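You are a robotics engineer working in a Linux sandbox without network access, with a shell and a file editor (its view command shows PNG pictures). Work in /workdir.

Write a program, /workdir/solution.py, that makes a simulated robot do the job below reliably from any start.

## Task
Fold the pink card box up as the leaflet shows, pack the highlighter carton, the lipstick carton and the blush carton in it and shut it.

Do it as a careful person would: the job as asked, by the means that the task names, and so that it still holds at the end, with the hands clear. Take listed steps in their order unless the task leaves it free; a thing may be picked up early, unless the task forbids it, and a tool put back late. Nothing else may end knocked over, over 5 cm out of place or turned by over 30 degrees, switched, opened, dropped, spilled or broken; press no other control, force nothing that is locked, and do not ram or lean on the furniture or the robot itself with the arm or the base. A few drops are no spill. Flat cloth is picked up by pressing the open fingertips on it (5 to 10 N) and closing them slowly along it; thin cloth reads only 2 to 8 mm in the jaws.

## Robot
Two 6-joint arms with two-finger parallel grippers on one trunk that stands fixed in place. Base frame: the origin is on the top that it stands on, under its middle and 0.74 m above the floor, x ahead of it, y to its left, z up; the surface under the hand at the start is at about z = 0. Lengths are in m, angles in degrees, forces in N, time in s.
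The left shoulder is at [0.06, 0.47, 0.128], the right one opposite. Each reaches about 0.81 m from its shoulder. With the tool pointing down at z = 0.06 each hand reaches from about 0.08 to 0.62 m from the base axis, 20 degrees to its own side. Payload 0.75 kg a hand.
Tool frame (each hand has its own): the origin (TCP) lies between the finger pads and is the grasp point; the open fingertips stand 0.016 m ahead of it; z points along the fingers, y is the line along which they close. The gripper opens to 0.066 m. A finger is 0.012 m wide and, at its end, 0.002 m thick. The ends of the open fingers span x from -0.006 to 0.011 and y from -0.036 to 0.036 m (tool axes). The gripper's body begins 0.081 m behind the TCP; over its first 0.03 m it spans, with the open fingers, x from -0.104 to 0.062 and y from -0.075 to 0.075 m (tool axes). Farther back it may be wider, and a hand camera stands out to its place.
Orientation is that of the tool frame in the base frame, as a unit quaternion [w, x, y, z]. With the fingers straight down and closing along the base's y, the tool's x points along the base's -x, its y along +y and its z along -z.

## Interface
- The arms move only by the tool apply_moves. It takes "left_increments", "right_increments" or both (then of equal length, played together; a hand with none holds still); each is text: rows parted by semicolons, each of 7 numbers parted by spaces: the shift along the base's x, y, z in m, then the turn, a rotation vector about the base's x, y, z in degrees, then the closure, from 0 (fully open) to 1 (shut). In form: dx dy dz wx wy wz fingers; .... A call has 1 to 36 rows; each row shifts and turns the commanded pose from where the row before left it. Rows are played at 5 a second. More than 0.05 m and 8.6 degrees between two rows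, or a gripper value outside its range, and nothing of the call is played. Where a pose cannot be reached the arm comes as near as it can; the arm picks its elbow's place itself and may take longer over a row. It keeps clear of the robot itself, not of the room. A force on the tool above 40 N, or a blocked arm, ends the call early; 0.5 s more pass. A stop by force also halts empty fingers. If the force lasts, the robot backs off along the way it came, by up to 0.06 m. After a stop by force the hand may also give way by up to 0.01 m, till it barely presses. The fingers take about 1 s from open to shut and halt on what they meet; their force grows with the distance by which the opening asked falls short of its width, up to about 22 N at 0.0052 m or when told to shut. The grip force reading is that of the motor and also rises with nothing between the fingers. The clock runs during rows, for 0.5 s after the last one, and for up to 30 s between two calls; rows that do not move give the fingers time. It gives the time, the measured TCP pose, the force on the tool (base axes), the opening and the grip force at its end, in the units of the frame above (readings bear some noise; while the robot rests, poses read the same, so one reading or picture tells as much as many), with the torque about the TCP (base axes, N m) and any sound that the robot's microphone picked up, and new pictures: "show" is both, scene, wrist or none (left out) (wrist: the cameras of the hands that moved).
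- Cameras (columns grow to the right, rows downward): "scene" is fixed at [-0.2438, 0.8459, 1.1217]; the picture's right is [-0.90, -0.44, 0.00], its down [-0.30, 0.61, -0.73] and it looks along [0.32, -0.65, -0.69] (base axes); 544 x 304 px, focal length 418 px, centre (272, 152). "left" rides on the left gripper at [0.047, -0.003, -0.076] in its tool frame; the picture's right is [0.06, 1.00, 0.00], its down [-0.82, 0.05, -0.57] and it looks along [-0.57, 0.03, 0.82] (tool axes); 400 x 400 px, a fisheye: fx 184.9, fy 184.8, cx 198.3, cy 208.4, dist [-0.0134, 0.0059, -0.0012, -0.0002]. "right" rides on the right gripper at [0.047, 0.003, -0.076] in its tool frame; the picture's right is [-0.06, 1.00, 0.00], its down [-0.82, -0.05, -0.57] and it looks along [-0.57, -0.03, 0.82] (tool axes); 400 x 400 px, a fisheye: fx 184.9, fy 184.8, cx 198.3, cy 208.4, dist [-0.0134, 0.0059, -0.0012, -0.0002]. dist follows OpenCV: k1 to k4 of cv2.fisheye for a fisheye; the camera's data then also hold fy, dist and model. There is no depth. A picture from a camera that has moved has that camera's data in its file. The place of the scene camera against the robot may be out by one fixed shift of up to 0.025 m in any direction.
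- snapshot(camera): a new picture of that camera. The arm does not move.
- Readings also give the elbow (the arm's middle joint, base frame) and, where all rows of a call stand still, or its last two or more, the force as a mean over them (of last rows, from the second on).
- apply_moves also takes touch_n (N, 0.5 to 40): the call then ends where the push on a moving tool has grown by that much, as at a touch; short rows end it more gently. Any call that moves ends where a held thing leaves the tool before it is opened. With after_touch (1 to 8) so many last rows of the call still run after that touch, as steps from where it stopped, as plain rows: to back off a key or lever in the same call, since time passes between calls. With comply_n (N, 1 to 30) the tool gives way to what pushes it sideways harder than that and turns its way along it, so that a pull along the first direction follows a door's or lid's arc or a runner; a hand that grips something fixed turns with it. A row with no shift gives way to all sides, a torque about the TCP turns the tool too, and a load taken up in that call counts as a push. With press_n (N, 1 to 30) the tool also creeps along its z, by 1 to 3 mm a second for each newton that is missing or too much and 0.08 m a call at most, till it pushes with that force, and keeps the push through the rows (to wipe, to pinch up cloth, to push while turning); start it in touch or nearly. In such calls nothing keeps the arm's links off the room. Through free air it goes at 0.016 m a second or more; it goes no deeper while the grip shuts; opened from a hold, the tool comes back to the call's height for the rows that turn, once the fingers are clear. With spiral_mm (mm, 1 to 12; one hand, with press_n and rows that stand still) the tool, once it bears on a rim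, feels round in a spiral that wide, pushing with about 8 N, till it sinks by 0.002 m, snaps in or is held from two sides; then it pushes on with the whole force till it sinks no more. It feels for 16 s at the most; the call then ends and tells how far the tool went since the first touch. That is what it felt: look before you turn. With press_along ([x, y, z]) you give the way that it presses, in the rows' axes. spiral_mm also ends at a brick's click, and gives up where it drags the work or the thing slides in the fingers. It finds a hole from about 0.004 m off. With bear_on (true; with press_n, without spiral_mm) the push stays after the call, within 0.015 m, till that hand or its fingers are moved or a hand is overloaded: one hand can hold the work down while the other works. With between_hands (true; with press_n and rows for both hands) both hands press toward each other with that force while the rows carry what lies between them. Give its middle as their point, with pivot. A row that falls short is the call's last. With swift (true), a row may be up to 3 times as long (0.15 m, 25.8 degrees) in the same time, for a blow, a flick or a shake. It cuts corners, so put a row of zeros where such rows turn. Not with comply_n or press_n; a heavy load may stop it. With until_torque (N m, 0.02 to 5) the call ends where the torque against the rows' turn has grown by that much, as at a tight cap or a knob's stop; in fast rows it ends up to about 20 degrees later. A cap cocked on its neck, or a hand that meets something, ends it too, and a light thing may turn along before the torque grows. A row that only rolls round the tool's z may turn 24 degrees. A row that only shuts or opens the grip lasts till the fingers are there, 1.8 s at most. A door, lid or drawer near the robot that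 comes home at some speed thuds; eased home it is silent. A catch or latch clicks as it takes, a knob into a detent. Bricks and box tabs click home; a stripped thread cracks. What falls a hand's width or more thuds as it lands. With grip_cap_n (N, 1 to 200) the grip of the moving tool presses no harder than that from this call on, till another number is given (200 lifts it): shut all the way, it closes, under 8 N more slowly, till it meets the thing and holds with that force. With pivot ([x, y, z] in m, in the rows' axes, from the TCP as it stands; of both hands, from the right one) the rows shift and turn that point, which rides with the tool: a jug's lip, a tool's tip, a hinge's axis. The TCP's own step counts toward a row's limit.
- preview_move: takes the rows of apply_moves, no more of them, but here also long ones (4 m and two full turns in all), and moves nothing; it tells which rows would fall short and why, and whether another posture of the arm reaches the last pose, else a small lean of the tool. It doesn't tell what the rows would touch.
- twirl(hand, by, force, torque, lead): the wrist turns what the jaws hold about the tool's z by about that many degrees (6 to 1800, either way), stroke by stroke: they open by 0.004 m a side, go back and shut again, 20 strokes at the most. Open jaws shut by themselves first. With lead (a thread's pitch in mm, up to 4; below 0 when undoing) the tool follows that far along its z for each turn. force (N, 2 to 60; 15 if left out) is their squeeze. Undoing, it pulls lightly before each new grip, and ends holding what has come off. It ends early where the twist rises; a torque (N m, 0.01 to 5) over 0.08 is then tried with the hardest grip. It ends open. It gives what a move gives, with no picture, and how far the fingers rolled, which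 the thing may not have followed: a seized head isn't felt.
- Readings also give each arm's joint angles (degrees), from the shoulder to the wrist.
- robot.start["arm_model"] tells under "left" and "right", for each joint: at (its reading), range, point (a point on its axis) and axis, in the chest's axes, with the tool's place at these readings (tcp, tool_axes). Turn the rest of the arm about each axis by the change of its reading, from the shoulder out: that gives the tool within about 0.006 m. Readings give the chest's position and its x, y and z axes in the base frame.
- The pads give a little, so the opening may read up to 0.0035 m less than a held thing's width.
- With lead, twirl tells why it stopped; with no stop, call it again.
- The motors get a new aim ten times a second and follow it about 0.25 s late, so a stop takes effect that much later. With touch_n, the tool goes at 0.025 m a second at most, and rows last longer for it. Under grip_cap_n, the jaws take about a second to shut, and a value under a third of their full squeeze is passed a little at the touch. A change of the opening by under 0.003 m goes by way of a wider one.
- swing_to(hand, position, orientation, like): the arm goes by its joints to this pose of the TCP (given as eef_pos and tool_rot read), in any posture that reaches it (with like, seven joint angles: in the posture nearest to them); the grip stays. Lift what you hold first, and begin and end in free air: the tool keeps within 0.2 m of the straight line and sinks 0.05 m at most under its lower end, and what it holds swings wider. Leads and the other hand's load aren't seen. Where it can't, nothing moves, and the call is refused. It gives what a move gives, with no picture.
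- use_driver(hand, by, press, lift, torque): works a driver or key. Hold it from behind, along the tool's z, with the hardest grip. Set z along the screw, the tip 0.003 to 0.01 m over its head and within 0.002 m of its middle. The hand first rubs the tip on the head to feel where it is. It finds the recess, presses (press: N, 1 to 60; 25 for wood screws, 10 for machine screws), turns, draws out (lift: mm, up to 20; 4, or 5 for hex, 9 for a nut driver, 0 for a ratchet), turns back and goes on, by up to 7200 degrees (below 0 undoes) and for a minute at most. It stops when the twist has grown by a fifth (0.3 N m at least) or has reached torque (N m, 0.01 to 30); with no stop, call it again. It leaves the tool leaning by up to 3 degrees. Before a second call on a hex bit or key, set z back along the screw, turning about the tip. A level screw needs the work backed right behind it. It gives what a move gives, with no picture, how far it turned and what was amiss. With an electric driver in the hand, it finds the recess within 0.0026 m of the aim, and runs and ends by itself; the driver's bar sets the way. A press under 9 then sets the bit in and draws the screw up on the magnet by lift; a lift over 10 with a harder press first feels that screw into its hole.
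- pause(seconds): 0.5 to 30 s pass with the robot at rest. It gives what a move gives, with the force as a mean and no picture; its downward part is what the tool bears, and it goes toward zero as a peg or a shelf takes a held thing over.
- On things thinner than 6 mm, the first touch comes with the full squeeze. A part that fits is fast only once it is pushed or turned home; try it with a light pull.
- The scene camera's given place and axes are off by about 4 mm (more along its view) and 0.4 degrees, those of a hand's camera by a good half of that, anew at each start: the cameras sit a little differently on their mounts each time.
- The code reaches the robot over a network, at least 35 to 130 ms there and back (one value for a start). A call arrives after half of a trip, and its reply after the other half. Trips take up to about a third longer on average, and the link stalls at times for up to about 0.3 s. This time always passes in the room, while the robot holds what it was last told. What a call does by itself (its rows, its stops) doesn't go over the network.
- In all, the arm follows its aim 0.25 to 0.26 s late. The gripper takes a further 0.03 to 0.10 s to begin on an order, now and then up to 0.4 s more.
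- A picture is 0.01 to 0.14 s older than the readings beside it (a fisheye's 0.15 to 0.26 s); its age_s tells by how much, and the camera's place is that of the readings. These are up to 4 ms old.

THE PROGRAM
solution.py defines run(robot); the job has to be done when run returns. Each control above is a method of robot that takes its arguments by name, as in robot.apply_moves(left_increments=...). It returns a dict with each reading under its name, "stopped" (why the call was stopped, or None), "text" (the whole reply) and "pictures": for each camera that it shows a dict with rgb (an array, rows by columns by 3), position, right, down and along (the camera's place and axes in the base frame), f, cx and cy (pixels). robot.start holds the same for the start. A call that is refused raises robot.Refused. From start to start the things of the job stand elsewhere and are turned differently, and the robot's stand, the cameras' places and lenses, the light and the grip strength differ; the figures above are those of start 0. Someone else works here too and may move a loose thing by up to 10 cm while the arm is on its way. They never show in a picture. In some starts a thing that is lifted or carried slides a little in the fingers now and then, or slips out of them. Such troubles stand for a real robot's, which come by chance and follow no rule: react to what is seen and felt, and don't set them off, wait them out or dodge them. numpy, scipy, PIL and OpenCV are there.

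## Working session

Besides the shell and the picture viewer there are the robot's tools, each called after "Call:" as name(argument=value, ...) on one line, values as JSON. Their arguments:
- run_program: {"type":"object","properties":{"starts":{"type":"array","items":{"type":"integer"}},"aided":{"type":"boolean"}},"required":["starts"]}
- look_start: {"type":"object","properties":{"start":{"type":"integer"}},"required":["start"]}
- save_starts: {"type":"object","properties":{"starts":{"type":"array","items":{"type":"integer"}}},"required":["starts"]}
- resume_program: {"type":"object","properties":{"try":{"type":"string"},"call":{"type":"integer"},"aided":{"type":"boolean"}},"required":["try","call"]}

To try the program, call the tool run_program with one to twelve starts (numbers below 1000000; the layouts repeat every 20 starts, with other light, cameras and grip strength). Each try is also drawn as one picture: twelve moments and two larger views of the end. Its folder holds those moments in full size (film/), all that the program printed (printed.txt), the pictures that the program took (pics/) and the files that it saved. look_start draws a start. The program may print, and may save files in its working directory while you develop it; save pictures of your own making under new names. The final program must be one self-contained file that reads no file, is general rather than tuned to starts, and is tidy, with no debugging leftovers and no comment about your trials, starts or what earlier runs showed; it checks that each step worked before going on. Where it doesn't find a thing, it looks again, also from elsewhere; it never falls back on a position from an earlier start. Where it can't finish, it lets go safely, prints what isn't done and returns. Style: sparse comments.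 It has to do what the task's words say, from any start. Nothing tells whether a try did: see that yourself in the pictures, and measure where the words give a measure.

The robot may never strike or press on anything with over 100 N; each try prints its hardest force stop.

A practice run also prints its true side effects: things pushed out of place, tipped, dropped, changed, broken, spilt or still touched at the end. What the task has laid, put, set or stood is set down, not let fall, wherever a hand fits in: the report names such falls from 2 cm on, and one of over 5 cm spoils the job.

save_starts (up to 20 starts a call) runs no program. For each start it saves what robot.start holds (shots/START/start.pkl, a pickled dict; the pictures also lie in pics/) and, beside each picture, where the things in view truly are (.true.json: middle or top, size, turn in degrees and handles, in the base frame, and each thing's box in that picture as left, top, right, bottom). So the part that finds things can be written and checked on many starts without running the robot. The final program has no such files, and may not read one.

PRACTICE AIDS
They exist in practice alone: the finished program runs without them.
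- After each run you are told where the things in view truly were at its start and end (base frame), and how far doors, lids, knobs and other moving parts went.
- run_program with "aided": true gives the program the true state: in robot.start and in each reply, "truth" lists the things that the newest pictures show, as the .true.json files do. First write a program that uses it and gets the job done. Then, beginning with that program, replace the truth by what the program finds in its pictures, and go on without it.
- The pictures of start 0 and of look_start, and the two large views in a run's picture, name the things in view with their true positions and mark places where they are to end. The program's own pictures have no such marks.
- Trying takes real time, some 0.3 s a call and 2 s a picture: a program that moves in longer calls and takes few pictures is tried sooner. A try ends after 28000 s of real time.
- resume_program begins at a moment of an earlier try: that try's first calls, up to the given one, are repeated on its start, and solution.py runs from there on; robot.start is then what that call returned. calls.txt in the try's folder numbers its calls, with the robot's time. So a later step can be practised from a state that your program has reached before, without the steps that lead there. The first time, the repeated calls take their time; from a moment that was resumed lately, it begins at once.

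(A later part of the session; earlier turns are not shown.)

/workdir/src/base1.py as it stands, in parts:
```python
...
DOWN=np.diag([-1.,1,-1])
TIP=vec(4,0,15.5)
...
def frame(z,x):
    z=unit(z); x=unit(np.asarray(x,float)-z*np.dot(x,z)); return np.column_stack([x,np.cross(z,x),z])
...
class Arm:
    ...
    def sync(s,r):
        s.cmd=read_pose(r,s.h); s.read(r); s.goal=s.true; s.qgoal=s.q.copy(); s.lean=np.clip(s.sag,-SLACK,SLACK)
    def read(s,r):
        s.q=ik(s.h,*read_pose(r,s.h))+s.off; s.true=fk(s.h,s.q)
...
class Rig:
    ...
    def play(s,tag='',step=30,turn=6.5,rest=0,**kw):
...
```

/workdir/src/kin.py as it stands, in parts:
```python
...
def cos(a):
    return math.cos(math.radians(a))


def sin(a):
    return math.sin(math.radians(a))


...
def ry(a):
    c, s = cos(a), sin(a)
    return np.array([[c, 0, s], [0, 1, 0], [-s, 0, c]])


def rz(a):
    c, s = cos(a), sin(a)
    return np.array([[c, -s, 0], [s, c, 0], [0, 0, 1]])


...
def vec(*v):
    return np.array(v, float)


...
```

```bash
cd /workdir && ls && ls exp src tools runs
```

```text
exp
mk
pics
pr
runs
shots
solution.py
src
start0
tools
v
exp:
e2.py
e3.py
e4.py
e5.py
e6.py

runs:
002_start0
003_start0
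004_start10
004_start17
004_start2
005_start2
006_start2
007_start2

src:
base0.py
base1.py
kin.py

tools:
ba.py
cam.py
dry.py
errs.py
errs2.py
fing.py
flatfit.py
leaf.py
rect.py
side.py
stiff.py
trk.py
truthfit.py
```

```bash
cd /workdir && cat src/kin.py src/base1.py exp/e6.py mk pr tools/dry.py
```

```text
import math

import cv2
import numpy as np
from scipy.ndimage import gaussian_filter, gaussian_filter1d, map_coordinates
from scipy.optimize import least_squares
from scipy.spatial.transform import Rotation

# Lengths are in mm and angles in degrees throughout.
HANDS = ("left", "right")
SIGN = {"left": 1.0, "right": -1.0}
OTHER = {"left": "right", "right": "left"}
X, Y, Z = np.eye(3)


def cos(a):
    return math.cos(math.radians(a))


def sin(a):
    return math.sin(math.radians(a))


def rx(a):
    c, s = cos(a), sin(a)
    return np.array([[1, 0, 0], [0, c, -s], [0, s, c]])


def ry(a):
    c, s = cos(a), sin(a)
    return np.array([[c, 0, s], [0, 1, 0], [-s, 0, c]])


def rz(a):
    c, s = cos(a), sin(a)
    return np.array([[c, -s, 0], [s, c, 0], [0, 0, 1]])


def rot(w):
    return cv2.Rodrigues(np.radians(np.asarray(w, float)))[0]


def rotvec(R):
    return Rotation.from_matrix(R).as_rotvec(degrees=True)


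def vec(*v):
    return np.array(v, float)


def norm(v):
    return np.linalg.norm(v, axis=-1)


def unit(v):
    v = np.asarray(v, float)
    return v / (norm(v)[..., None] + 1e-12)


def wrap(a, period=360):
    return (a + period / 2) % period - period / 2


# ---------------------------------------------------------------- arms

LINK = np.array([[0, 0, 1.0], [0, 1, 0], [-1, 0, 0]])
UPPER, FORE, HAND = vec(59.55, 0, 300), 300.0, 199.7
LIMITS = np.array([[-175, 175], [-104, 70], [14, 178], [-175, 175], [-105, 126], [-175, 175.0]])
SLACK = vec(0.2, 0.62, 0.37, 0.25, 0.22, 0.1)
SAG = vec(-0.1, -0.05, 0.6, 0.1, -0.1, 0)
STROKE = 66.0


def shoulder(hand):
    return vec(60, 470 * SIGN[hand], 128)


def fk(hand, q):
    s = -SIGN[hand]
    upper = rz(s * q[0]) @ ry(q[1])
    fore = upper @ ry(q[2] - 90)
    tool = fore @ rx(s * q[3]) @ ry(q[4]) @ rx(s * q[5])
    return shoulder(hand) + upper @ UPPER + fore[:, 0] * FORE + tool[:, 0] * HAND, tool @ LINK


def ik(hand, p, R):
    s = -SIGN[hand]
    w = p - HAND * R[:, 2] - shoulder(hand)
    a, d = norm(UPPER), norm(w)
    if d > a + FORE - 0.1:
        return None
    turn = math.degrees(math.atan2(w[1], w[0]))
    rise = math.degrees(math.atan2(w[2], math.hypot(w[0], w[1])) + math.acos((a * a + d * d - FORE**2) / (2 * a * d)))
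    fore = rise - 180 + math.degrees(math.acos((a * a + FORE**2 - d * d) / (2 * a * FORE)))
    lean = math.degrees(math.atan2(UPPER[2], UPPER[0])) - rise
    M = (rz(turn) @ ry(-fore)).T @ R @ LINK.T
    first, last = math.atan2(M[1, 0], -M[2, 0]), math.atan2(M[0, 1], M[0, 2])
    bend = math.acos(min(1.0, M[0, 0]))
    return vec(s * turn, lean, 90 - fore - lean, s * math.degrees(first), math.degrees(bend), s * math.degrees(last))


def in_reach(q):
    return q is not None and bool(np.all(q > LIMITS[:, 0]) and np.all(q < LIMITS[:, 1]))


def read_pose(reply, hand):
    w, x, y, z = reply[hand + "_tool_rot"]
    return 1000 * np.array(reply[hand + "_eef_pos"]), Rotation.from_quat([x, y, z, w]).as_matrix()

import pickle
np.set_printoptions(precision=1, suppress=True, linewidth=200)
DOWN=np.diag([-1.,1,-1])
TIP=vec(4,0,15.5)
CAL={2:dict(left=[0.12,0.02,-0.09,-0.08,-0.09,-3.9,-0.6,2.55,0.28,0.2,-0.08,-0.03],right=[-0.72,0.11,-0.06,1.5,0.61,2.23,0.69,-1.07,0.71,-0.06,-0.1,0.03],box=(192.1,-33.4,-8.12))}
def frame(z,x):
    z=unit(z); x=unit(np.asarray(x,float)-z*np.dot(x,z)); return np.column_stack([x,np.cross(z,x),z])
class Unreach(Exception): pass
class Arm:
    def __init__(s,h,r,off):
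        s.h=h; s.off=np.array(off[:6],float); s.sag=SAG.copy(); s.gap=r[h+'_opening']*1000; s.sync(r)
    def sync(s,r):
        s.cmd=read_pose(r,s.h); s.read(r); s.goal=s.true; s.qgoal=s.q.copy(); s.lean=np.clip(s.sag,-SLACK,SLACK)
    def read(s,r):
        s.q=ik(s.h,*read_pose(r,s.h))+s.off; s.true=fk(s.h,s.q)
    def path(s,wps,step,turn):
        (p0,R0),g0=s.goal,s.gap; out=[]; t0=p0+R0@TIP
        for wp in wps:
            t,R,g=wp[:3]; R=R0 if R is None else R; t=t0 if t is None else np.array(t,float); g=g0 if g is None else g
            w=rotvec(R@R0.T); n=wp[3] if len(wp)>3 else int(max(1,np.ceil(norm(t-t0)/step),np.ceil(norm(w)/turn)))
            for i in range(1,n+1):
                Ri=rot(w*i/n)@R0; p=t0+(t-t0)*i/n-Ri@TIP; q=ik(s.h,p,Ri)
                if q is None or not in_reach(q-s.off): raise Unreach((s.h,t,q))
                out.append((p,Ri,g0+(g-g0)*i/n,q))
            t0,R0,g0=t,R,g
        return out
    def row(s,p,R,g,q):
        s.lean=np.clip(s.lean+3*(q-s.qgoal),-SLACK,SLACK); s.qgoal=q; s.goal=(p,R); s.gap=g
        pc,Rc=fk(s.h,q-s.off-s.sag+s.lean); row=np.r_[(pc-s.cmd[0])/1000,rotvec(Rc@s.cmd[1].T),np.clip(1-g/STROKE,0,1)]; s.cmd=(pc,Rc)
        return ' '.join('%.6f'%v for v in row)
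    def tip(s): return s.true[0]+s.true[1]@TIP
    def miss(s): return s.tip()-s.goal[0]-s.goal[1]@TIP
class Rig:
    def __init__(s,robot,cal):
        s.robot=robot; s.r=robot.start; s.arm={h:Arm(h,s.r,cal[h]) for h in HANDS}; s.log=[]; s.n=0; s.box=cal['box']; s.last=''
    def P(s,*p): return rz(s.box[2])@vec(*p)+vec(s.box[0],s.box[1],0)
    def R(s,R): return rz(s.box[2])@R
    def B(s,p): return rz(-s.box[2])@(p-vec(s.box[0],s.box[1],0))
    def play(s,tag='',step=30,turn=6.5,rest=0,**kw):
        P={h:s.arm[h].path([(None if w[0] is None else s.P(*w[0]),None if w[1] is None else s.R(w[1]))+tuple(w[2:]) for w in kw.pop(h)],step,turn) for h in HANDS if h in kw}
        n=max(map(len,P.values()))+rest; show=kw.pop('show',None)
        for a in range(0,n,36):
            k=dict(kw)
            for h in P: k[h+'_increments']=';'.join(s.arm[h].row(*P[h][min(i,len(P[h])-1)]) for i in range(a,min(n,a+36)))
            if show and a+36>=n: k['show']=show
            s.r=s.robot.apply_moves(**k); s.n+=1
            for h in HANDS: s.arm[h].read(s.r)
            s.note(tag,list(P))
            if s.r['stopped']:
                for h in P: s.arm[h].sync(s.r)
                break
        return s.r
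    def settle(s,*hs,tol=1.0,n=4):
        for i in range(n):
            hs=[h for h in hs if norm(s.arm[h].miss())>tol]
            if not hs: break
            for h in hs:
                a=s.arm[h]; e=a.q-a.qgoal
                if i==0: continue
                new=np.clip(a.lean-3*e,-SLACK,SLACK); a.sag=a.sag+0.8*e; a.lean=new
            s.play('settle',**{h:[(None,None,None,1)] for h in hs})
    def note(s,tag,hs):
        r=s.r; s.log.append(dict(r,tag=tag,n=s.n,q={h:s.arm[h].q for h in HANDS},qgoal={h:s.arm[h].qgoal for h in HANDS},cmd={h:s.arm[h].cmd for h in HANDS},box=s.box))
        msg='#%d %s t=%.0f'%(s.n,tag,r['time'])
        for h in hs:
            a=s.arm[h]; msg+=' |%s %s e%s F%s o%.1f'%(h[0],s.B(a.tip()),rz(-s.box[2])@a.miss(),(rz(-s.box[2])@r.get(h+'_mean force',r[h+'_contact_force'])).round().astype(int),r[h+'_opening']*1000)
        extra=[l for l in r['text'].split('\n') if not l.startswith(('left_','right_','chest','time','left joints','right joints'))]
        print(' '.join(msg.split()).replace('[ ','['),extra or '',s.truth(r))
    def truth(s,r):
        o=[]
        for t in r.get('truth',[]):
            if t['name']=='pink card box': o.insert(0,'box %s %d/%d'%(' '.join('%d'%round(v*1000) for v in t['centre']),t['yaw']+90,t['tilt']))
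            elif 'now' in t and abs(t['now'])>0.5: o.append('%s=%.0f'%(''.join(w[0] for w in t['name'][14:].split()),t['now']))
        o=' '.join(o)
        if o==s.last: return ''
        s.last=o; return 'T '+o
    def snap(s,cam,tag=''):
        r=s.robot.snapshot(camera=cam); s.n+=1; s.r={**s.r,**r}; s.note('snap '+tag,[]); return r
    def save(s): pickle.dump(s.log,open('log.pkl','wb'))
def run(robot):
    rig=Rig(robot,CAL[2]); rig.note('start',HANDS)
    try: main(rig)
    finally: rig.save(); print('='*2500)
def main(rig):
    RH=rz(90)@ry(-15)@DOWN
    RL=frame([0,-sin(40),-cos(40)],[-1,0,0])
    rig.play('go',right=[((0,-150,150),RH,66),((0,-75,25),RH,66)],left=[((0,220,150),RL,0),((0,152,15),RL,0)],show='both')
    rig.settle('left','right')
    rig.play('hold',right=[((0,-75,-6),RH,66)],left=[((0,152,-1),RL,0)],step=5)
    rig.play('push',left=[((0,145,-1),RL,0)],step=3)
    rig.play('push',left=[((0,138,-1),RL,0)],step=3)
    def arc(a,r): return ((0,91+r*cos(a),r*sin(a)),RL,0)
    for a in (5,10,15,20,30,40): rig.play('lift',left=[arc(a,46)],step=3)
    rig.snap('left');rig.snap('right')
    rig.play('back',left=[arc(20,40),arc(3,55)],step=5)
    rig.play('wait',left=[arc(3,55)],rest=15)
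    for a,r in ((60,40),(90,40),(120,50)):
        rig.play('fold',left=[arc(b,r if b>90 else 40) for b in range(5,a+6,10)],step=8)
        rig.play('back',left=[arc(b,r if b>90 else 40) for b in range(a-5,0,-10)],step=12)
        rig.play('wait',left=[arc(5,40)],rest=15)
    rig.snap('left');rig.snap('right')
#!/bin/bash
cat src/kin.py src/base1.py exp/$1.py > solution.py
#!/bin/bash
d=$(ls -d runs/${1}* | tail -1); echo $d; grep -v '^=====' $d/printed.txt | cut -c1-${2:-260}
import sys,pickle,json,numpy as np
sys.path.insert(0,'/workdir')
import solution as S
from scipy.spatial.transform import Rotation as Rot
class Fake:
    def __init__(s,i):
        s.start=pickle.load(open(f'/workdir/shots/{i}/start.pkl','rb')); s.start['truth']=json.load(open(f'/workdir/shots/{i}/pics/000_scene.true.json'))['things']; s.r=dict(s.start); s.r['pictures']={}
    def apply_moves(s,**k):
        s.r=dict(s.r)
        for h in('left','right'):
            if h+'_increments' in k:
                p,R=S.read_pose(s.r,h)
                for row in k[h+'_increments'].split(';'):
                    v=np.array(row.split(),float); p=p+v[:3]*1000; R=S.rot(v[3:6])@R
                s.r[h+'_eef_pos']=p/1000; s.r[h+'_tool_rot']=Rot.from_matrix(R).as_quat(scalar_first=True); s.r["text"]=str(S.ik(h,p,R).round(0))
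        return s.r
    def snapshot(s,camera): return s.r
    def pause(s,seconds): return s.r
import os; os.chdir('/tmp')
S.run(Fake(int(sys.argv[1])))
```

```bash
cd /workdir && ./pr 007 200; ls runs/007_start2 runs/007_start2/* v | head -100
```

```text
runs/007_start2
#0 start t=0 |l [127.2 526.5 254.7] e[-0. 0. 0.] F[0 0 -1] o66.1 |r [252.2 -382.5 260.1] e[0. -0. -0.] F[0 0 0] o66.1  T box 192 -33 1 -8/0
#1 go t=4 |l [-2.2 150.8 18.6] e[-2.2 -1.2 3.6] F[-2 3 1] o0.0 |r [-1. -76.2 26. ] e[-1. -1.2 1. ] F[0 -5 1] o66.1  
#2 settle t=5 |l [-1.9 150. 18.6] e[-1.9 -2. 3.6] F[-3 3 2] o0.0 |r [-1. -75.9 26.1] e[-1. -0.9 1.1] F[-1 -5 1] o66.1  
#3 settle t=6 |l [1.5 151.9 16.7] e[1.5 -0.1 1.7] F[-2 2 3] o0.0 |r [-0.3 -75.3 24.4] e[-0.3 -0.3 -0.6] F[0 -5 1] o66.1  
#4 settle t=7 |l [-0. 152.9 13.3] e[-0. 0.9 -1.7] F[-4 2 2] o0.0  
#5 settle t=8 |l [-0.2 151. 15.7] e[-0.2 -1. 0.7] F[2 -1 -4] o0.0  
#6 hold t=10 |l [-0.4 150.9 1.1] e[-0.4 -1.1 2.1] F[-2 5 13] o0.0 |r [-0.8 -71. 4.5] e[-0.8 4. 10.5] F[-1 -7 23] o65.8  T box 193 -30 1 -8/0
#7 push t=11 |l [1.3 148.2 1. ] e[1.3 3.2 2. ] F[-9 17 15] o0.0  
#8 push t=12 |l [14.3 147.7 1.1] e[14.3 9.7 2.1] F[-4 22 19] o0.0  
#9 lift t=13 |l [13.4 147.6 1. ] e[13.4 10.8 -3. ] F[1 12 1] o0.0  
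#10 lift t=14 |l [10. 147.5 1.3] e[10. 11.2 -6.7] F[2 10 -4] o0.0  
#11 lift t=15 |l [-2.1 135.3 9.5] e[-2.1 -0.1 -2.4] F[0 0 -4] o0.0  
#12 lift t=16 |l [-1.8 135.4 13. ] e[-1.8 1.1 -2.8] F[-1 1 -4] o0.0  
#13 lift t=17 |l [-1.1 131.9 19.3] e[-1.1 1.1 -3.7] F[0 -1 -4] o0.0  
#14 lift t=18 |l [-1.7 127.2 26.7] e[-1.7 0.9 -2.8] F[0 0 -4] o0.0  
#15 snap t=18 ['taken'] 
#16 snap t=18 ['taken'] 
#17 back t=21 |l [0.6 142.7 3.6] e[0.6 -3.2 0.7] F[1 -5 4] o0.0  T box 193 -29 1 -8/0
#18 wait t=25 |l [0.5 143.1 3.4] e[0.5 -2.8 0.5] F[1 -4 5] o0.0  
#19 fold t=27 |l [-0.9 109.2 33. ] e[-0.9 1.3 -3.3] F[-1 1 -2] o0.0  
#20 back t=29 |l [1.1 130.6 3.3] e[1.1 -0.2 -0.2] F[1 0 5] o0.0  
#21 wait t=33 |l [1.2 130.7 3.1] e[1.2 -0.2 -0.3] F[0 0 6] o0.0  T box 194 -29 1 -8/0
#22 fold t=35 |l [-1. 88.8 35. ] e[-1. 1.3 -4.8] F[-3 4 2] o0.0  
#23 back t=38 |l [-0.1 130.3 3.3] e[-0.1 -0.5 -0.1] F[-2 3 8] o0.0  T box 194 -28 1 -8/0
#24 wait t=42 |l [0.1 130.4 3.2] e[0.1 -0.4 -0.3] F[0 0 7] o0.0  
#25 fold t=46 |l [-1.5 63.9 34.4] e[-1.5 1.6 -6.5] F[-2 4 1] o0.0  
#26 back t=49 |l [0.9 131.5 3.3] e[0.9 0.7 -0.2] F[-2 3 13] o0.0  
#27 wait t=53 |l [1. 131.5 3.2] e[1. 0.7 -0.3] F[0 2 11] o0.0  
#28 snap t=53 ['taken'] 
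#29 snap t=53 ['taken'] 
runs/007_start2/calls.txt
runs/007_start2/film.png
runs/007_start2/log.pkl
runs/007_start2/printed.txt
runs/007_start2/solution.py

runs/007_start2:
calls.txt
film
film.png
log.pkl
pics
printed.txt
solution.py

runs/007_start2/film:
00_0s.png
01_4s.png
02_10s.png
03_15s.png
04_21s.png
05_27s.png
06_27s.png
07_33s.png
08_38s.png
09_46s.png
10_53s.png
11_53s.png

runs/007_start2/pics:
000_left.json
000_left.png
000_right.json
000_right.png
000_scene.json
000_scene.png
001_left.json
001_left.png
001_right.json
001_right.png
001_scene.json
001_scene.png
017_left.json
017_left.png
018_right.json
018_right.png
036_left.json
036_left.png
037_right.json
037_right.png

v:
V.pkl
V2.pkl
a.png
b.png
c.png
mosaic.npy
truepose.npy
truth.txt
```

View /workdir/start0/pics/000_scene.png

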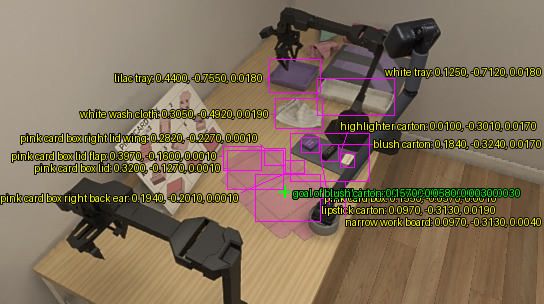

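View /workdir/runs/007_start2/film.png

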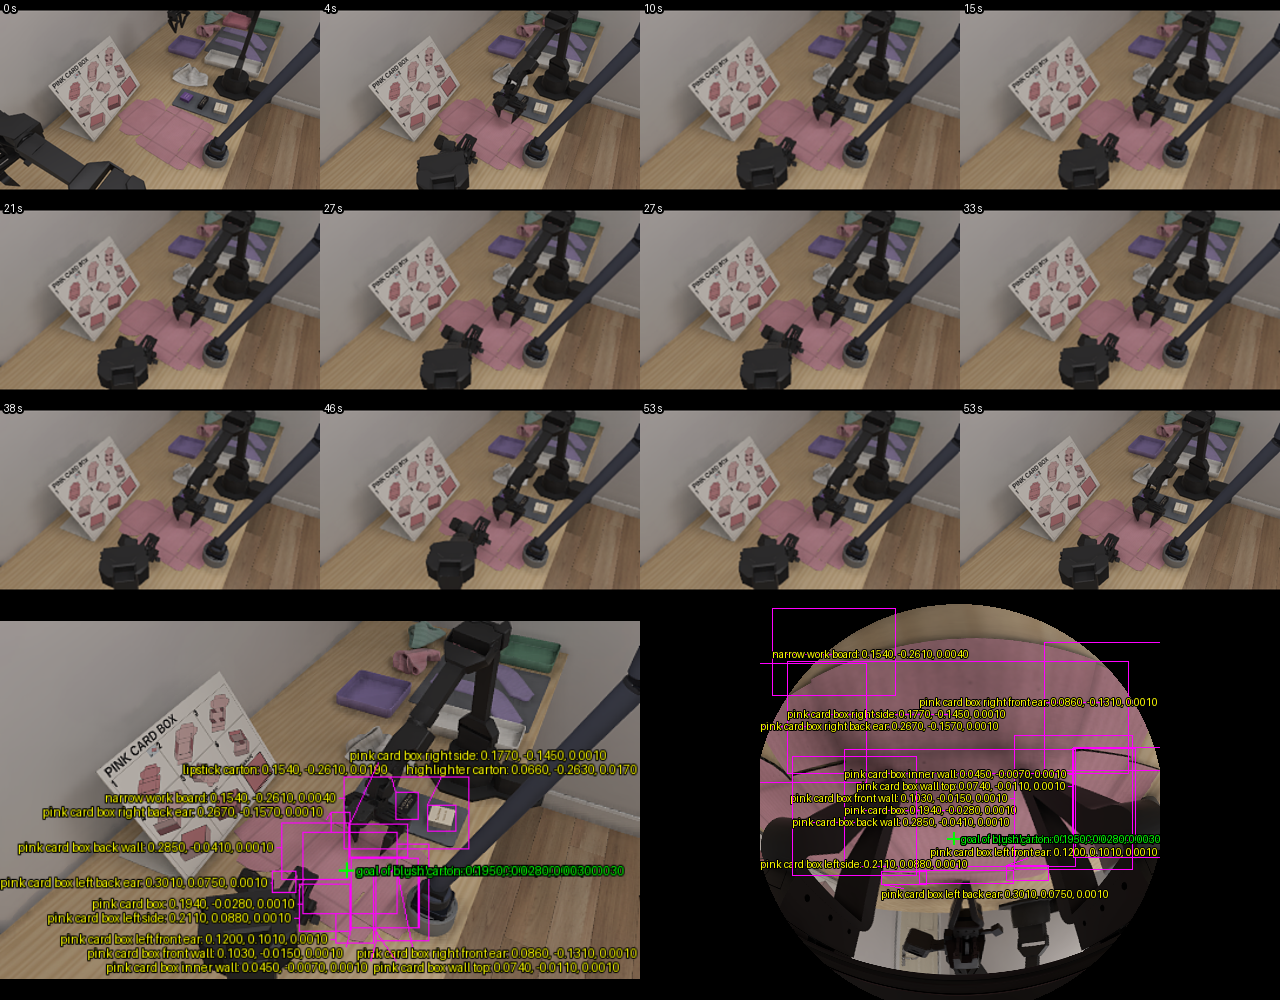

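View /workdir/runs/007_start2/pics/017_left.png

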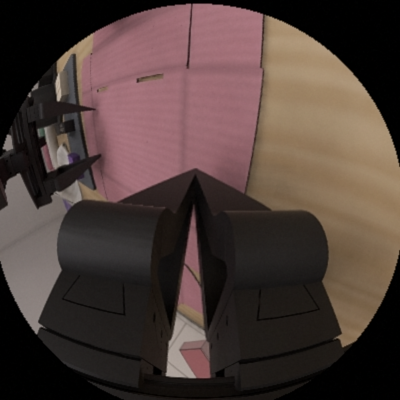

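```bash
cd /workdir && python3 - <<'E'
s=open('src/base1.py').read()
s=s.replace("s.gap=r[h+'_opening']*1000; s.sync(r)","s.gap=r[h+'_opening']*1000; s.pt=TIP; s.sync(r)")
s=s.replace("t0=p0+R0@TIP","t0=p0+R0@s.pt").replace("-Ri@TIP","-Ri@s.pt").replace("s.true[1]@TIP","s.true[1]@s.pt").replace("s.goal[1]@TIP","s.goal[1]@s.pt")
s=s.replace("    def snap(s,cam","""    def ang(s,name):
        for t in s.r.get('truth',[]):
            if t['name']=='pink card box '+name: return t.get('now',0)
        return 0
    def snap(s,cam""")
open('src/base1.py','w').write(s)
E
cat > exp/e7.py <<'E'
def main(rig):
    RH=rz(90)@ry(-15)@DOWN
    G=25
    RL=frame([0,-sin(30),-cos(30)],[-1,0,0])
    L=rig.arm['left']; L.pt=vec(4,G/2,15.5)
    rig.play('go',right=[((0,-150,150),RH,66),((0,-75,25),RH,66)],left=[((0,220,150),RL,G),((0,153,15),RL,G)],show='wrist')
    rig.play('hold',right=[((0,-75,-1),RH,66)],left=[((0,153,0),RL,G)],step=5)
    rig.play('push',left=[((0,146,0),RL,G)],step=3)
    rig.play('push',left=[((0,141,0),RL,G)],step=3)
    def arc(a,r): return ((0,92+r*cos(a),1+r*sin(a)),RL,G)
    for a in (5,10,15,20,30,40,50): rig.play('lift',left=[arc(a,49)],step=3)
    rig.snap('left')
    rig.play('off',left=[arc(50,65)],step=5)
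    for i in range(3): rig.play('wait',left=[arc(50,65)],rest=10)
    if rig.ang('left side')<5: return
    rig.play('under',left=[arc(20,70),arc(0,65),arc(1,45)],step=8)
    for a,r in ((70,40),(90,40),(110,45),(130,50)):
        rig.play('fold',left=[arc(b,r if b>90 else 40) for b in range(10,a+6,10)],step=8)
        rig.play('back',left=[arc(b,r if b>90 else 40) for b in range(a-5,0,-10)],step=12)
        rig.play('wait',left=[arc(5,40)],rest=15)
    rig.snap('left');rig.snap('right')
E
./mk e7 && python3 tools/dry.py 2 | cut -c1-200 | grep -v ====
```

```text
#0 start t=0 |l [127.2 526.5 254.7] e[-0. 0. 0.] F[0 0 -1] o66.1 |r [252.2 -382.5 260.1] e[0. -0. -0.] F[0 0 0] o66.1  T box 192 -33 1 -8/0
#1 go t=0 |l [2.3 147.5 15.5] e[2.3 -5.5 0.5] F[0 0 -1] o66.1 |r [-1.1 -68.8 25.5] e[-1.1 6.2 0.5] F[0 0 0] o66.1 ['[ 71.   7. 120.   4.  37. -18.]'] 
#2 hold t=0 |l [-1.2 151.5 -3.2] e[-1.2 -1.5 -3.2] F[0 0 -1] o66.1 |r [-2.1 -74. -4.3] e[-2.1 1. -3.3] F[0 0 0] o66.1 ['[ 71.  11. 123.   4.  32. -19.]'] 
#3 push t=0 |l [2.4 141.2 -0.1] e[2.4 -4.8 -0.1] F[0 0 -1] o66.1 ['[ 57.  11. 126.  46.  27.  14.]'] 
#4 push t=0 |l [2.3 136.2 -0.1] e[2.3 -4.8 -0.1] F[0 0 -1] o66.1 ['[ 58.  11. 126.  46.  27.  15.]'] 
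#5 lift t=0 |l [2.4 134.4 13.6] e[2.4 -6.4 8.3] F[0 0 -1] o66.1 ['[ 58.   9. 125.  44.  28.  16.]'] 
#6 lift t=0 |l [2.4 133.9 17.9] e[2.4 -6.3 8.4] F[0 0 -1] o66.1 ['[ 58.   9. 125.  43.  28.  18.]'] 
#7 lift t=0 |l [2.3 133.1 22.1] e[2.3 -6.2 8.4] F[0 0 -1] o66.1 ['[ 58.   8. 125.  42.  29.  19.]'] 
#8 lift t=0 |l [2.2 131.9 26.2] e[2.2 -6.1 8.5] F[0 0 -1] o66.1 ['[ 58.   8. 124.  41.  30.  20.]'] 
#9 lift t=0 |l [2.1 128.5 34.1] e[2.1 -5.9 8.6] F[0 0 -1] o66.1 ['[ 59.   7. 123.  39.  31.  23.]'] 
#10 lift t=0 |l [2. 123.7 41.2] e[2. -5.8 8.7] F[0 0 -1] o66.1 ['[ 59.   7. 122.  37.  32.  26.]'] 
#11 lift t=0 |l [1.8 117.8 47.4] e[1.8 -5.7 8.8] F[0 0 -1] o66.1 ['[ 60.   7. 120.  35.  33.  28.]'] 
#12 snap t=0 ['[ 60.   7. 120.  35.  33.  28.]'] 
#13 off t=0 |l [1.3 133.5 55.5] e[1.3 -0.3 4.7] F[0 0 -1] o66.1 ['[ 58.   4. 122.  34.  35.  29.]'] 
#14 wait t=0 |l [1.3 133.5 55.5] e[1.3 -0.3 4.7] F[0 0 -1] o66.1 ['[ 58.   4. 122.  34.  35.  29.]'] 
#15 wait t=0 |l [1.3 133.5 55.5] e[1.3 -0.3 4.7] F[0 0 -1] o66.1 ['[ 58.   4. 122.  34.  35.  29.]'] 
#16 wait t=0 |l [1.3 133.5 55.5] e[1.3 -0.3 4.7] F[0 0 -1] o66.1 ['[ 58.   4. 122.  34.  35.  29.]'] 
```

Call:
run_program(starts=[2], aided=true)

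```text
start 2: the program ran to its end; ended at 26 s after 16 calls; force stops 0; side effects: order box is still touched; picture: runs/008_start2/film.png
truly, at the start (base frame, m): pink card box middle [0.192, -0.033, 0.001], turned -98.0 degrees; highlighter carton middle [0.066, -0.263, 0.017], turned -83.0 degrees; pink card box inside top [0.194, -0.034, 0.003], turned -98.0 degrees; lipstick carton middle [0.154, -0.261, 0.019], turned -94.0 degrees; blush carton middle [0.242, -0.259, 0.017], turned -97.0 degrees; white wash cloth middle [0.305, -0.442, 0.019], its own corners [[0.378, -0.394, 0.003], [0.371, -0.505, 0.003], [0.236, -0.401, 0.003], [0.378, -0.367, 0.013]], 36% lying open; lilac tray middle [0.44, -0.705, 0.018], turned -90.0 degrees; pink card box right lid wing middle [0.358, -0.165, 0.001], turned to 0.0 degrees (shut 90.0, open 0.0); narrow work board middle [0.154, -0.261, 0.004], turned -89.0 degrees; pink card box right back ear middle [0.266, -0.162, 0.001], turned to 0.0 degrees (shut 90.0, open 0.0); white tray middle [0.125, -0.662, 0.018], turned -90.0 degrees
truly, at the end (base frame, m): pink card box middle [0.193, -0.032, 0.001], turned -98.0 degrees; highlighter carton middle [0.066, -0.263, 0.017], turned -83.0 degrees; pink card box inside top [0.195, -0.032, 0.003], turned -98.0 degrees; lipstick carton middle [0.154, -0.261, 0.019], turned -94.0 degrees; blush carton middle [0.242, -0.259, 0.017], turned -97.0 degrees; pink card box right side middle [0.177, -0.148, 0.001], turned to 0.1 degrees (shut 90.0, open 0.0); pink card box left side middle [0.21, 0.085, 0.001], turned to -0.0 degrees (shut 90.0, open 0.0); pink card box right front ear middle [0.086, -0.135, 0.001], turned to -0.0 degrees (shut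 90.0, open 0.0); pink card box right back ear middle [0.267, -0.161, 0.001], turned to 0.1 degrees (shut 90.0, open 0.0); pink card box left back ear middle [0.3, 0.072, 0.001], turned to 0.0 degrees (shut 90.0, open 0.0); pink card box left front ear middle [0.119, 0.098, 0.001], turned to -0.0 degrees (shut 90.0, open 0.0); pink card box front wall middle [0.102, -0.019, 0.001], turned to -0.0 degrees (shut 90.0, open 0.0); pink card box back wall middle [0.284, -0.045, 0.001], turned to 0.1 degrees (shut 90.0, open 0.0); pink card box wall top middle [0.073, -0.015, 0.001], turned to -0.0 degrees (shut 90.0, open 0.0); narrow work board middle [0.154, -0.261, 0.004], turned -89.0 degrees; pink card box inner wall middle [0.045, -0.01, 0.001], turned to -0.0 degrees (shut 90.0, open 0.0)
truly, parts that move: pink card box right lid wing turns from 90 (shut) to 0 (open) degrees: 0 at the start, 0 to 0 on the way, 0 at the end; pink card box right back ear turns from 90 (shut) to 0 (open) degrees: 0 at the start, 0 to 0.1 on the way, 0.1 at the end; pink card box left side turns from 90 (shut) to 0 (open) degrees: -0 at the start, -0 to -0 on the way, -0 at the end; pink card box right side turns from 90 (shut) to 0 (open) degrees: -0 at the start, -0 to 0.1 on the way, 0.1 at the end; pink card box left back ear turns from 90 (shut) to 0 (open) degrees: 0 at the start, 0 to 0 on the way, 0 at the end; pink card box left front ear turns from 90 (shut) to 0 (open) degrees: -0 at the start, -0 to -0 on the way, -0 at the end; pink card box right front ear turns from 90 (shut) to 0 (open) degrees: -0 at the start, -0 to -0 on the way, -0 at the end; pink card box front wall turns from 90 (shut) to 0 (open) degrees: -0 at the start, -0 to -0 on the way, -0 at the end
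================================================================================================================================================================================================================================================================================================================================================================================================================================================================================================================================================================================================================================================================================================================================================================================================================================================================================================================================================================================================================================================================================================================================================================================================================================================================================================================================================================================================================================================================================================================================================================================================================================================================================================================================================================================================================================================================================================================================================================================================================================================================================================================================================================================================================================================================================================================================================================================================================================================================================================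===================================================================================================
```

```bash
cd /workdir && ./pr 0 200
```

```text
runs/008_start2
#0 start t=0 |l [127.2 526.5 254.7] e[-0. 0. 0.] F[0 0 -1] o66.1 |r [252.2 -382.5 260.1] e[0. -0. -0.] F[0 0 0] o66.1  T box 192 -33 1 -8/0
#1 go t=4 |l [-2.4 152.9 18. ] e[-2.4 -0.1 3. ] F[-2 3 1] o25.5 |r [-1. -77. 26.1] e[-1. -2. 1.1] F[0 -5 0] o66.1  
#2 hold t=6 |l [-1.3 151. 1.7] e[-1.3 -2. 1.7] F[1 -1 1] o25.5 |r [-1.5 -73.9 4.4] e[-1.5 1.1 5.4] F[-1 -3 16] o65.8  T box 193 -32 1 -8/0
#3 push t=7 |l [-0.3 146.8 1.6] e[-0.3 0.8 1.6] F[-4 5 5] o25.5  
#4 push t=8 |l [2.7 144.3 1.5] e[2.7 3.3 1.5] F[-3 12 8] o25.8  
#5 lift t=9 |l [-1.7 140.9 5.6] e[-1.7 0.1 0.4] F[-1 0 -4] o25.5  
#6 lift t=10 |l [-1.7 140.9 9.5] e[-1.7 0.6 0. ] F[-1 1 -4] o25.5  
#7 lift t=11 |l [-1.9 139.2 13.7] e[-1.9 -0.1 0.1] F[-1 1 -4] o25.5  
#8 lift t=12 |l [-2.1 138.3 17.6] e[-2.1 0.3 -0.2] F[-1 -1 -4] o25.5  
#9 lift t=14 |l [-1.6 135.7 25.4] e[-1.6 1.3 -0.1] F[-1 1 -4] o25.5  
#10 lift t=15 |l [-2.6 129.8 32.1] e[-2.6 0.3 -0.4] F[-1 1 -4] o25.5  
#11 lift t=16 |l [-1.7 124.1 38.7] e[-1.7 0.6 0.2] F[0 0 -5] o25.5  
#12 snap t=16 ['taken'] 
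#13 off t=17 |l [-0. 133.2 50.6] e[-0. -0.6 -0.2] F[3 -5 -2] o25.5  
#14 wait t=20 |l [-0.7 134. 51.3] e[-0.7 0.2 0.5] F[4 -5 -2] o25.5  
#15 wait t=23 |l [-1. 134.3 51.3] e[-1. 0.6 0.5] F[3 -4 -2] o25.5  
#16 wait t=26 |l [-1.2 134.9 51.2] e[-1.2 1.1 0.4] F[3 -3 -2] o25.5  
```

```bash
cd /workdir && cat > exp/e8.py <<'E'
def main(rig):
    RH=rz(90)@ry(-15)@DOWN
    G=66
    L=rig.arm['left']; L.pt=vec(4,G/2,15.5)
    first=True
    for tilt,depth in ((3,9),(15,14),(60,8)):
        RL=frame([0,-sin(tilt),-cos(tilt)],[-1,0,0])
        if first:
            rig.play('go',right=[((0,-150,150),RH,66),((0,-75,25),RH,66)],left=[((0,220,150),RL,G),((0,155,15),RL,G)],show='wrist')
        else: rig.play('go',left=[((0,155,25),RL,G)])
        first=False
        rig.play('hold',right=[((0,-75,-1),RH,66)],left=[((0,155,0),RL,G)],step=5)
        rig.play('push',left=[((0,146,0),RL,G)],step=3)
        rig.play('push',left=[((0,145-depth,0),RL,G)],step=3)
        def arc(a,r): return ((0,92+r*cos(a),1+r*sin(a)),RL,G)
        for a in (1,2,4,7,10,15,20,30,40,50):
            rig.play('lift',left=[arc(a,53-depth)],step=3); print('   ',rig.ang('left side'))
            if a>=10 and rig.ang('left side')<1: break
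        if rig.ang('left side')>5: break
    else: return
    rig.snap('left')
    rig.play('off',left=[arc(50,65)],step=5)
    for i in range(3): rig.play('wait',left=[arc(50,65)],rest=10)
    if rig.ang('left side')<5: return
    RL=frame([0,-sin(45),-cos(45)],[-1,0,0]); G=0; L.pt=TIP
    rig.play('under',left=[arc(45,90),arc(20,80),arc(0,65),arc(1,45)],step=8)
    for a,r in ((70,40),(90,40),(110,45),(130,50)):
        rig.play('fold',left=[arc(b,r if b>90 else 40) for b in range(10,a+6,10)],step=8)
        rig.play('back',left=[arc(b,r if b>90 else 40) for b in range(a-5,0,-10)],step=12)
        rig.play('wait',left=[arc(5,40)],rest=15)
    rig.snap('left');rig.snap('right')
E
sed -i "s/print('='\*2500)/print('\\\\n'*2500)/" src/base1.py
./mk e8 && python3 tools/dry.py 2 | cut -c1-200 | grep -v '^$' | grep -E 'hold|Error|Unreach'
```

```text
#2 hold t=0 |l [-1.8 153.3 -3.6] e[-1.8 -1.7 -3.6] F[0 0 -1] o66.1 |r [-2.1 -74. -4.3] e[-2.1 1. -3.3] F[0 0 0] o66.1 ['[ 71.  11. 123.   4.  32. -19.]'] 
#11 hold t=0 |l [0.7 154.7 -3.4] e[0.7 -0.3 -3.4] F[0 0 -1] o66.1 |r [-2.1 -74. -4.3] e[-2.1 1. -3.3] F[0 0 0] o66.1 ['[ 71.  11. 123.   4.  32. -19.]'] 
#20 hold t=0 |l [0.5 154.5 -2.3] e[0.5 -0.5 -2.3] F[0 0 -1] o66.1 |r [-2.1 -74. -4.3] e[-2.1 1. -3.3] F[0 0 0] o66.1 ['[ 71.  11. 123.   4.  32. -19.]'] 
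```

Call:
run_program(starts=[2], aided=true)

```text
start 2: the program ran to its end; ended at 92 s after 54 calls; force stops 0; side effects: order box is still touched; picture: runs/009_start2/film.png
truly, at the start (base frame, m): pink card box middle [0.192, -0.033, 0.001], turned -98.0 degrees; highlighter carton middle [0.066, -0.263, 0.017], turned -83.0 degrees; pink card box inside top [0.194, -0.034, 0.003], turned -98.0 degrees; lipstick carton middle [0.154, -0.261, 0.019], turned -94.0 degrees; blush carton middle [0.242, -0.259, 0.017], turned -97.0 degrees; white wash cloth middle [0.305, -0.442, 0.019], its own corners [[0.378, -0.394, 0.003], [0.371, -0.505, 0.003], [0.236, -0.401, 0.003], [0.378, -0.367, 0.013]], 36% lying open; lilac tray middle [0.44, -0.705, 0.018], turned -90.0 degrees; pink card box right lid wing middle [0.358, -0.165, 0.001], turned to 0.0 degrees (shut 90.0, open 0.0); narrow work board middle [0.154, -0.261, 0.004], turned -89.0 degrees; pink card box right back ear middle [0.266, -0.162, 0.001], turned to 0.0 degrees (shut 90.0, open 0.0); white tray middle [0.125, -0.662, 0.018], turned -90.0 degrees
truly, at the end (base frame, m): pink card box middle [0.196, -0.032, 0.001], turned -99.0 degrees; highlighter carton middle [0.066, -0.263, 0.017], turned -83.0 degrees; pink card box inside top [0.197, -0.032, 0.003], turned -99.0 degrees; lipstick carton middle [0.154, -0.262, 0.019], turned -94.0 degrees; blush carton middle [0.242, -0.26, 0.017], turned -97.0 degrees; pink card box left side middle [0.211, 0.069, 0.025], turned to 66.2 degrees (shut 90.0, open 0.0); pink card box right side middle [0.177, -0.148, 0.002], turned to 1.0 degrees (shut 90.0, open 0.0); pink card box left front ear middle [0.12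, 0.083, 0.025], turned to -0.0 degrees (shut 90.0, open 0.0); pink card box right front ear middle [0.087, -0.134, 0.002], turned to -0.0 degrees (shut 90.0, open 0.0); pink card box left back ear middle [0.301, 0.055, 0.025], turned to 0.0 degrees (shut 90.0, open 0.0); pink card box right back ear middle [0.268, -0.162, 0.002], turned to 0.1 degrees (shut 90.0, open 0.0); pink card box front wall middle [0.105, -0.018, 0.001], turned to -0.0 degrees (shut 90.0, open 0.0); pink card box back wall middle [0.286, -0.046, 0.001], turned to 0.1 degrees (shut 90.0, open 0.0); pink card box wall top middle [0.076, -0.013, 0.001], turned to -0.0 degrees (shut 90.0, open 0.0); narrow work board middle [0.154, -0.262, 0.004], turned -89.0 degrees; pink card box inner wall middle [0.047, -0.009, 0.001], turned to -0.0 degrees (shut 90.0, open 0.0)
truly, parts that move: pink card box right lid wing turns from 90 (shut) to 0 (open) degrees: 0 at the start, 0 to 0 on the way, 0 at the end; pink card box right back ear turns from 90 (shut) to 0 (open) degrees: 0 at the start, 0 to 0.1 on the way, 0.1 at the end; pink card box left side turns from 90 (shut) to 0 (open) degrees: -0 at the start, -0 to 132 on the way, 66.2 at the end; pink card box right side turns from 90 (shut) to 0 (open) degrees: -0 at the start, -0 to 1.1 on the way, 1 at the end; pink card box left back ear turns from 90 (shut) to 0 (open) degrees: 0 at the start, 0 to 0.1 on the way, 0 at the end; pink card box left front ear turns from 90 (shut) to 0 (open) degrees: -0 at the start, -0 to -0 on the way, -0 at the end; pink card box right front ear turns from 90 (shut) to 0 (open) degrees: -0 at the start, -0 to -0 on the way, -0 at the end; pink card box front wall turns from 90 (shut) to 0 (open) degrees: -0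 at the start, -0 to -0 on the way, -0 at the end
```

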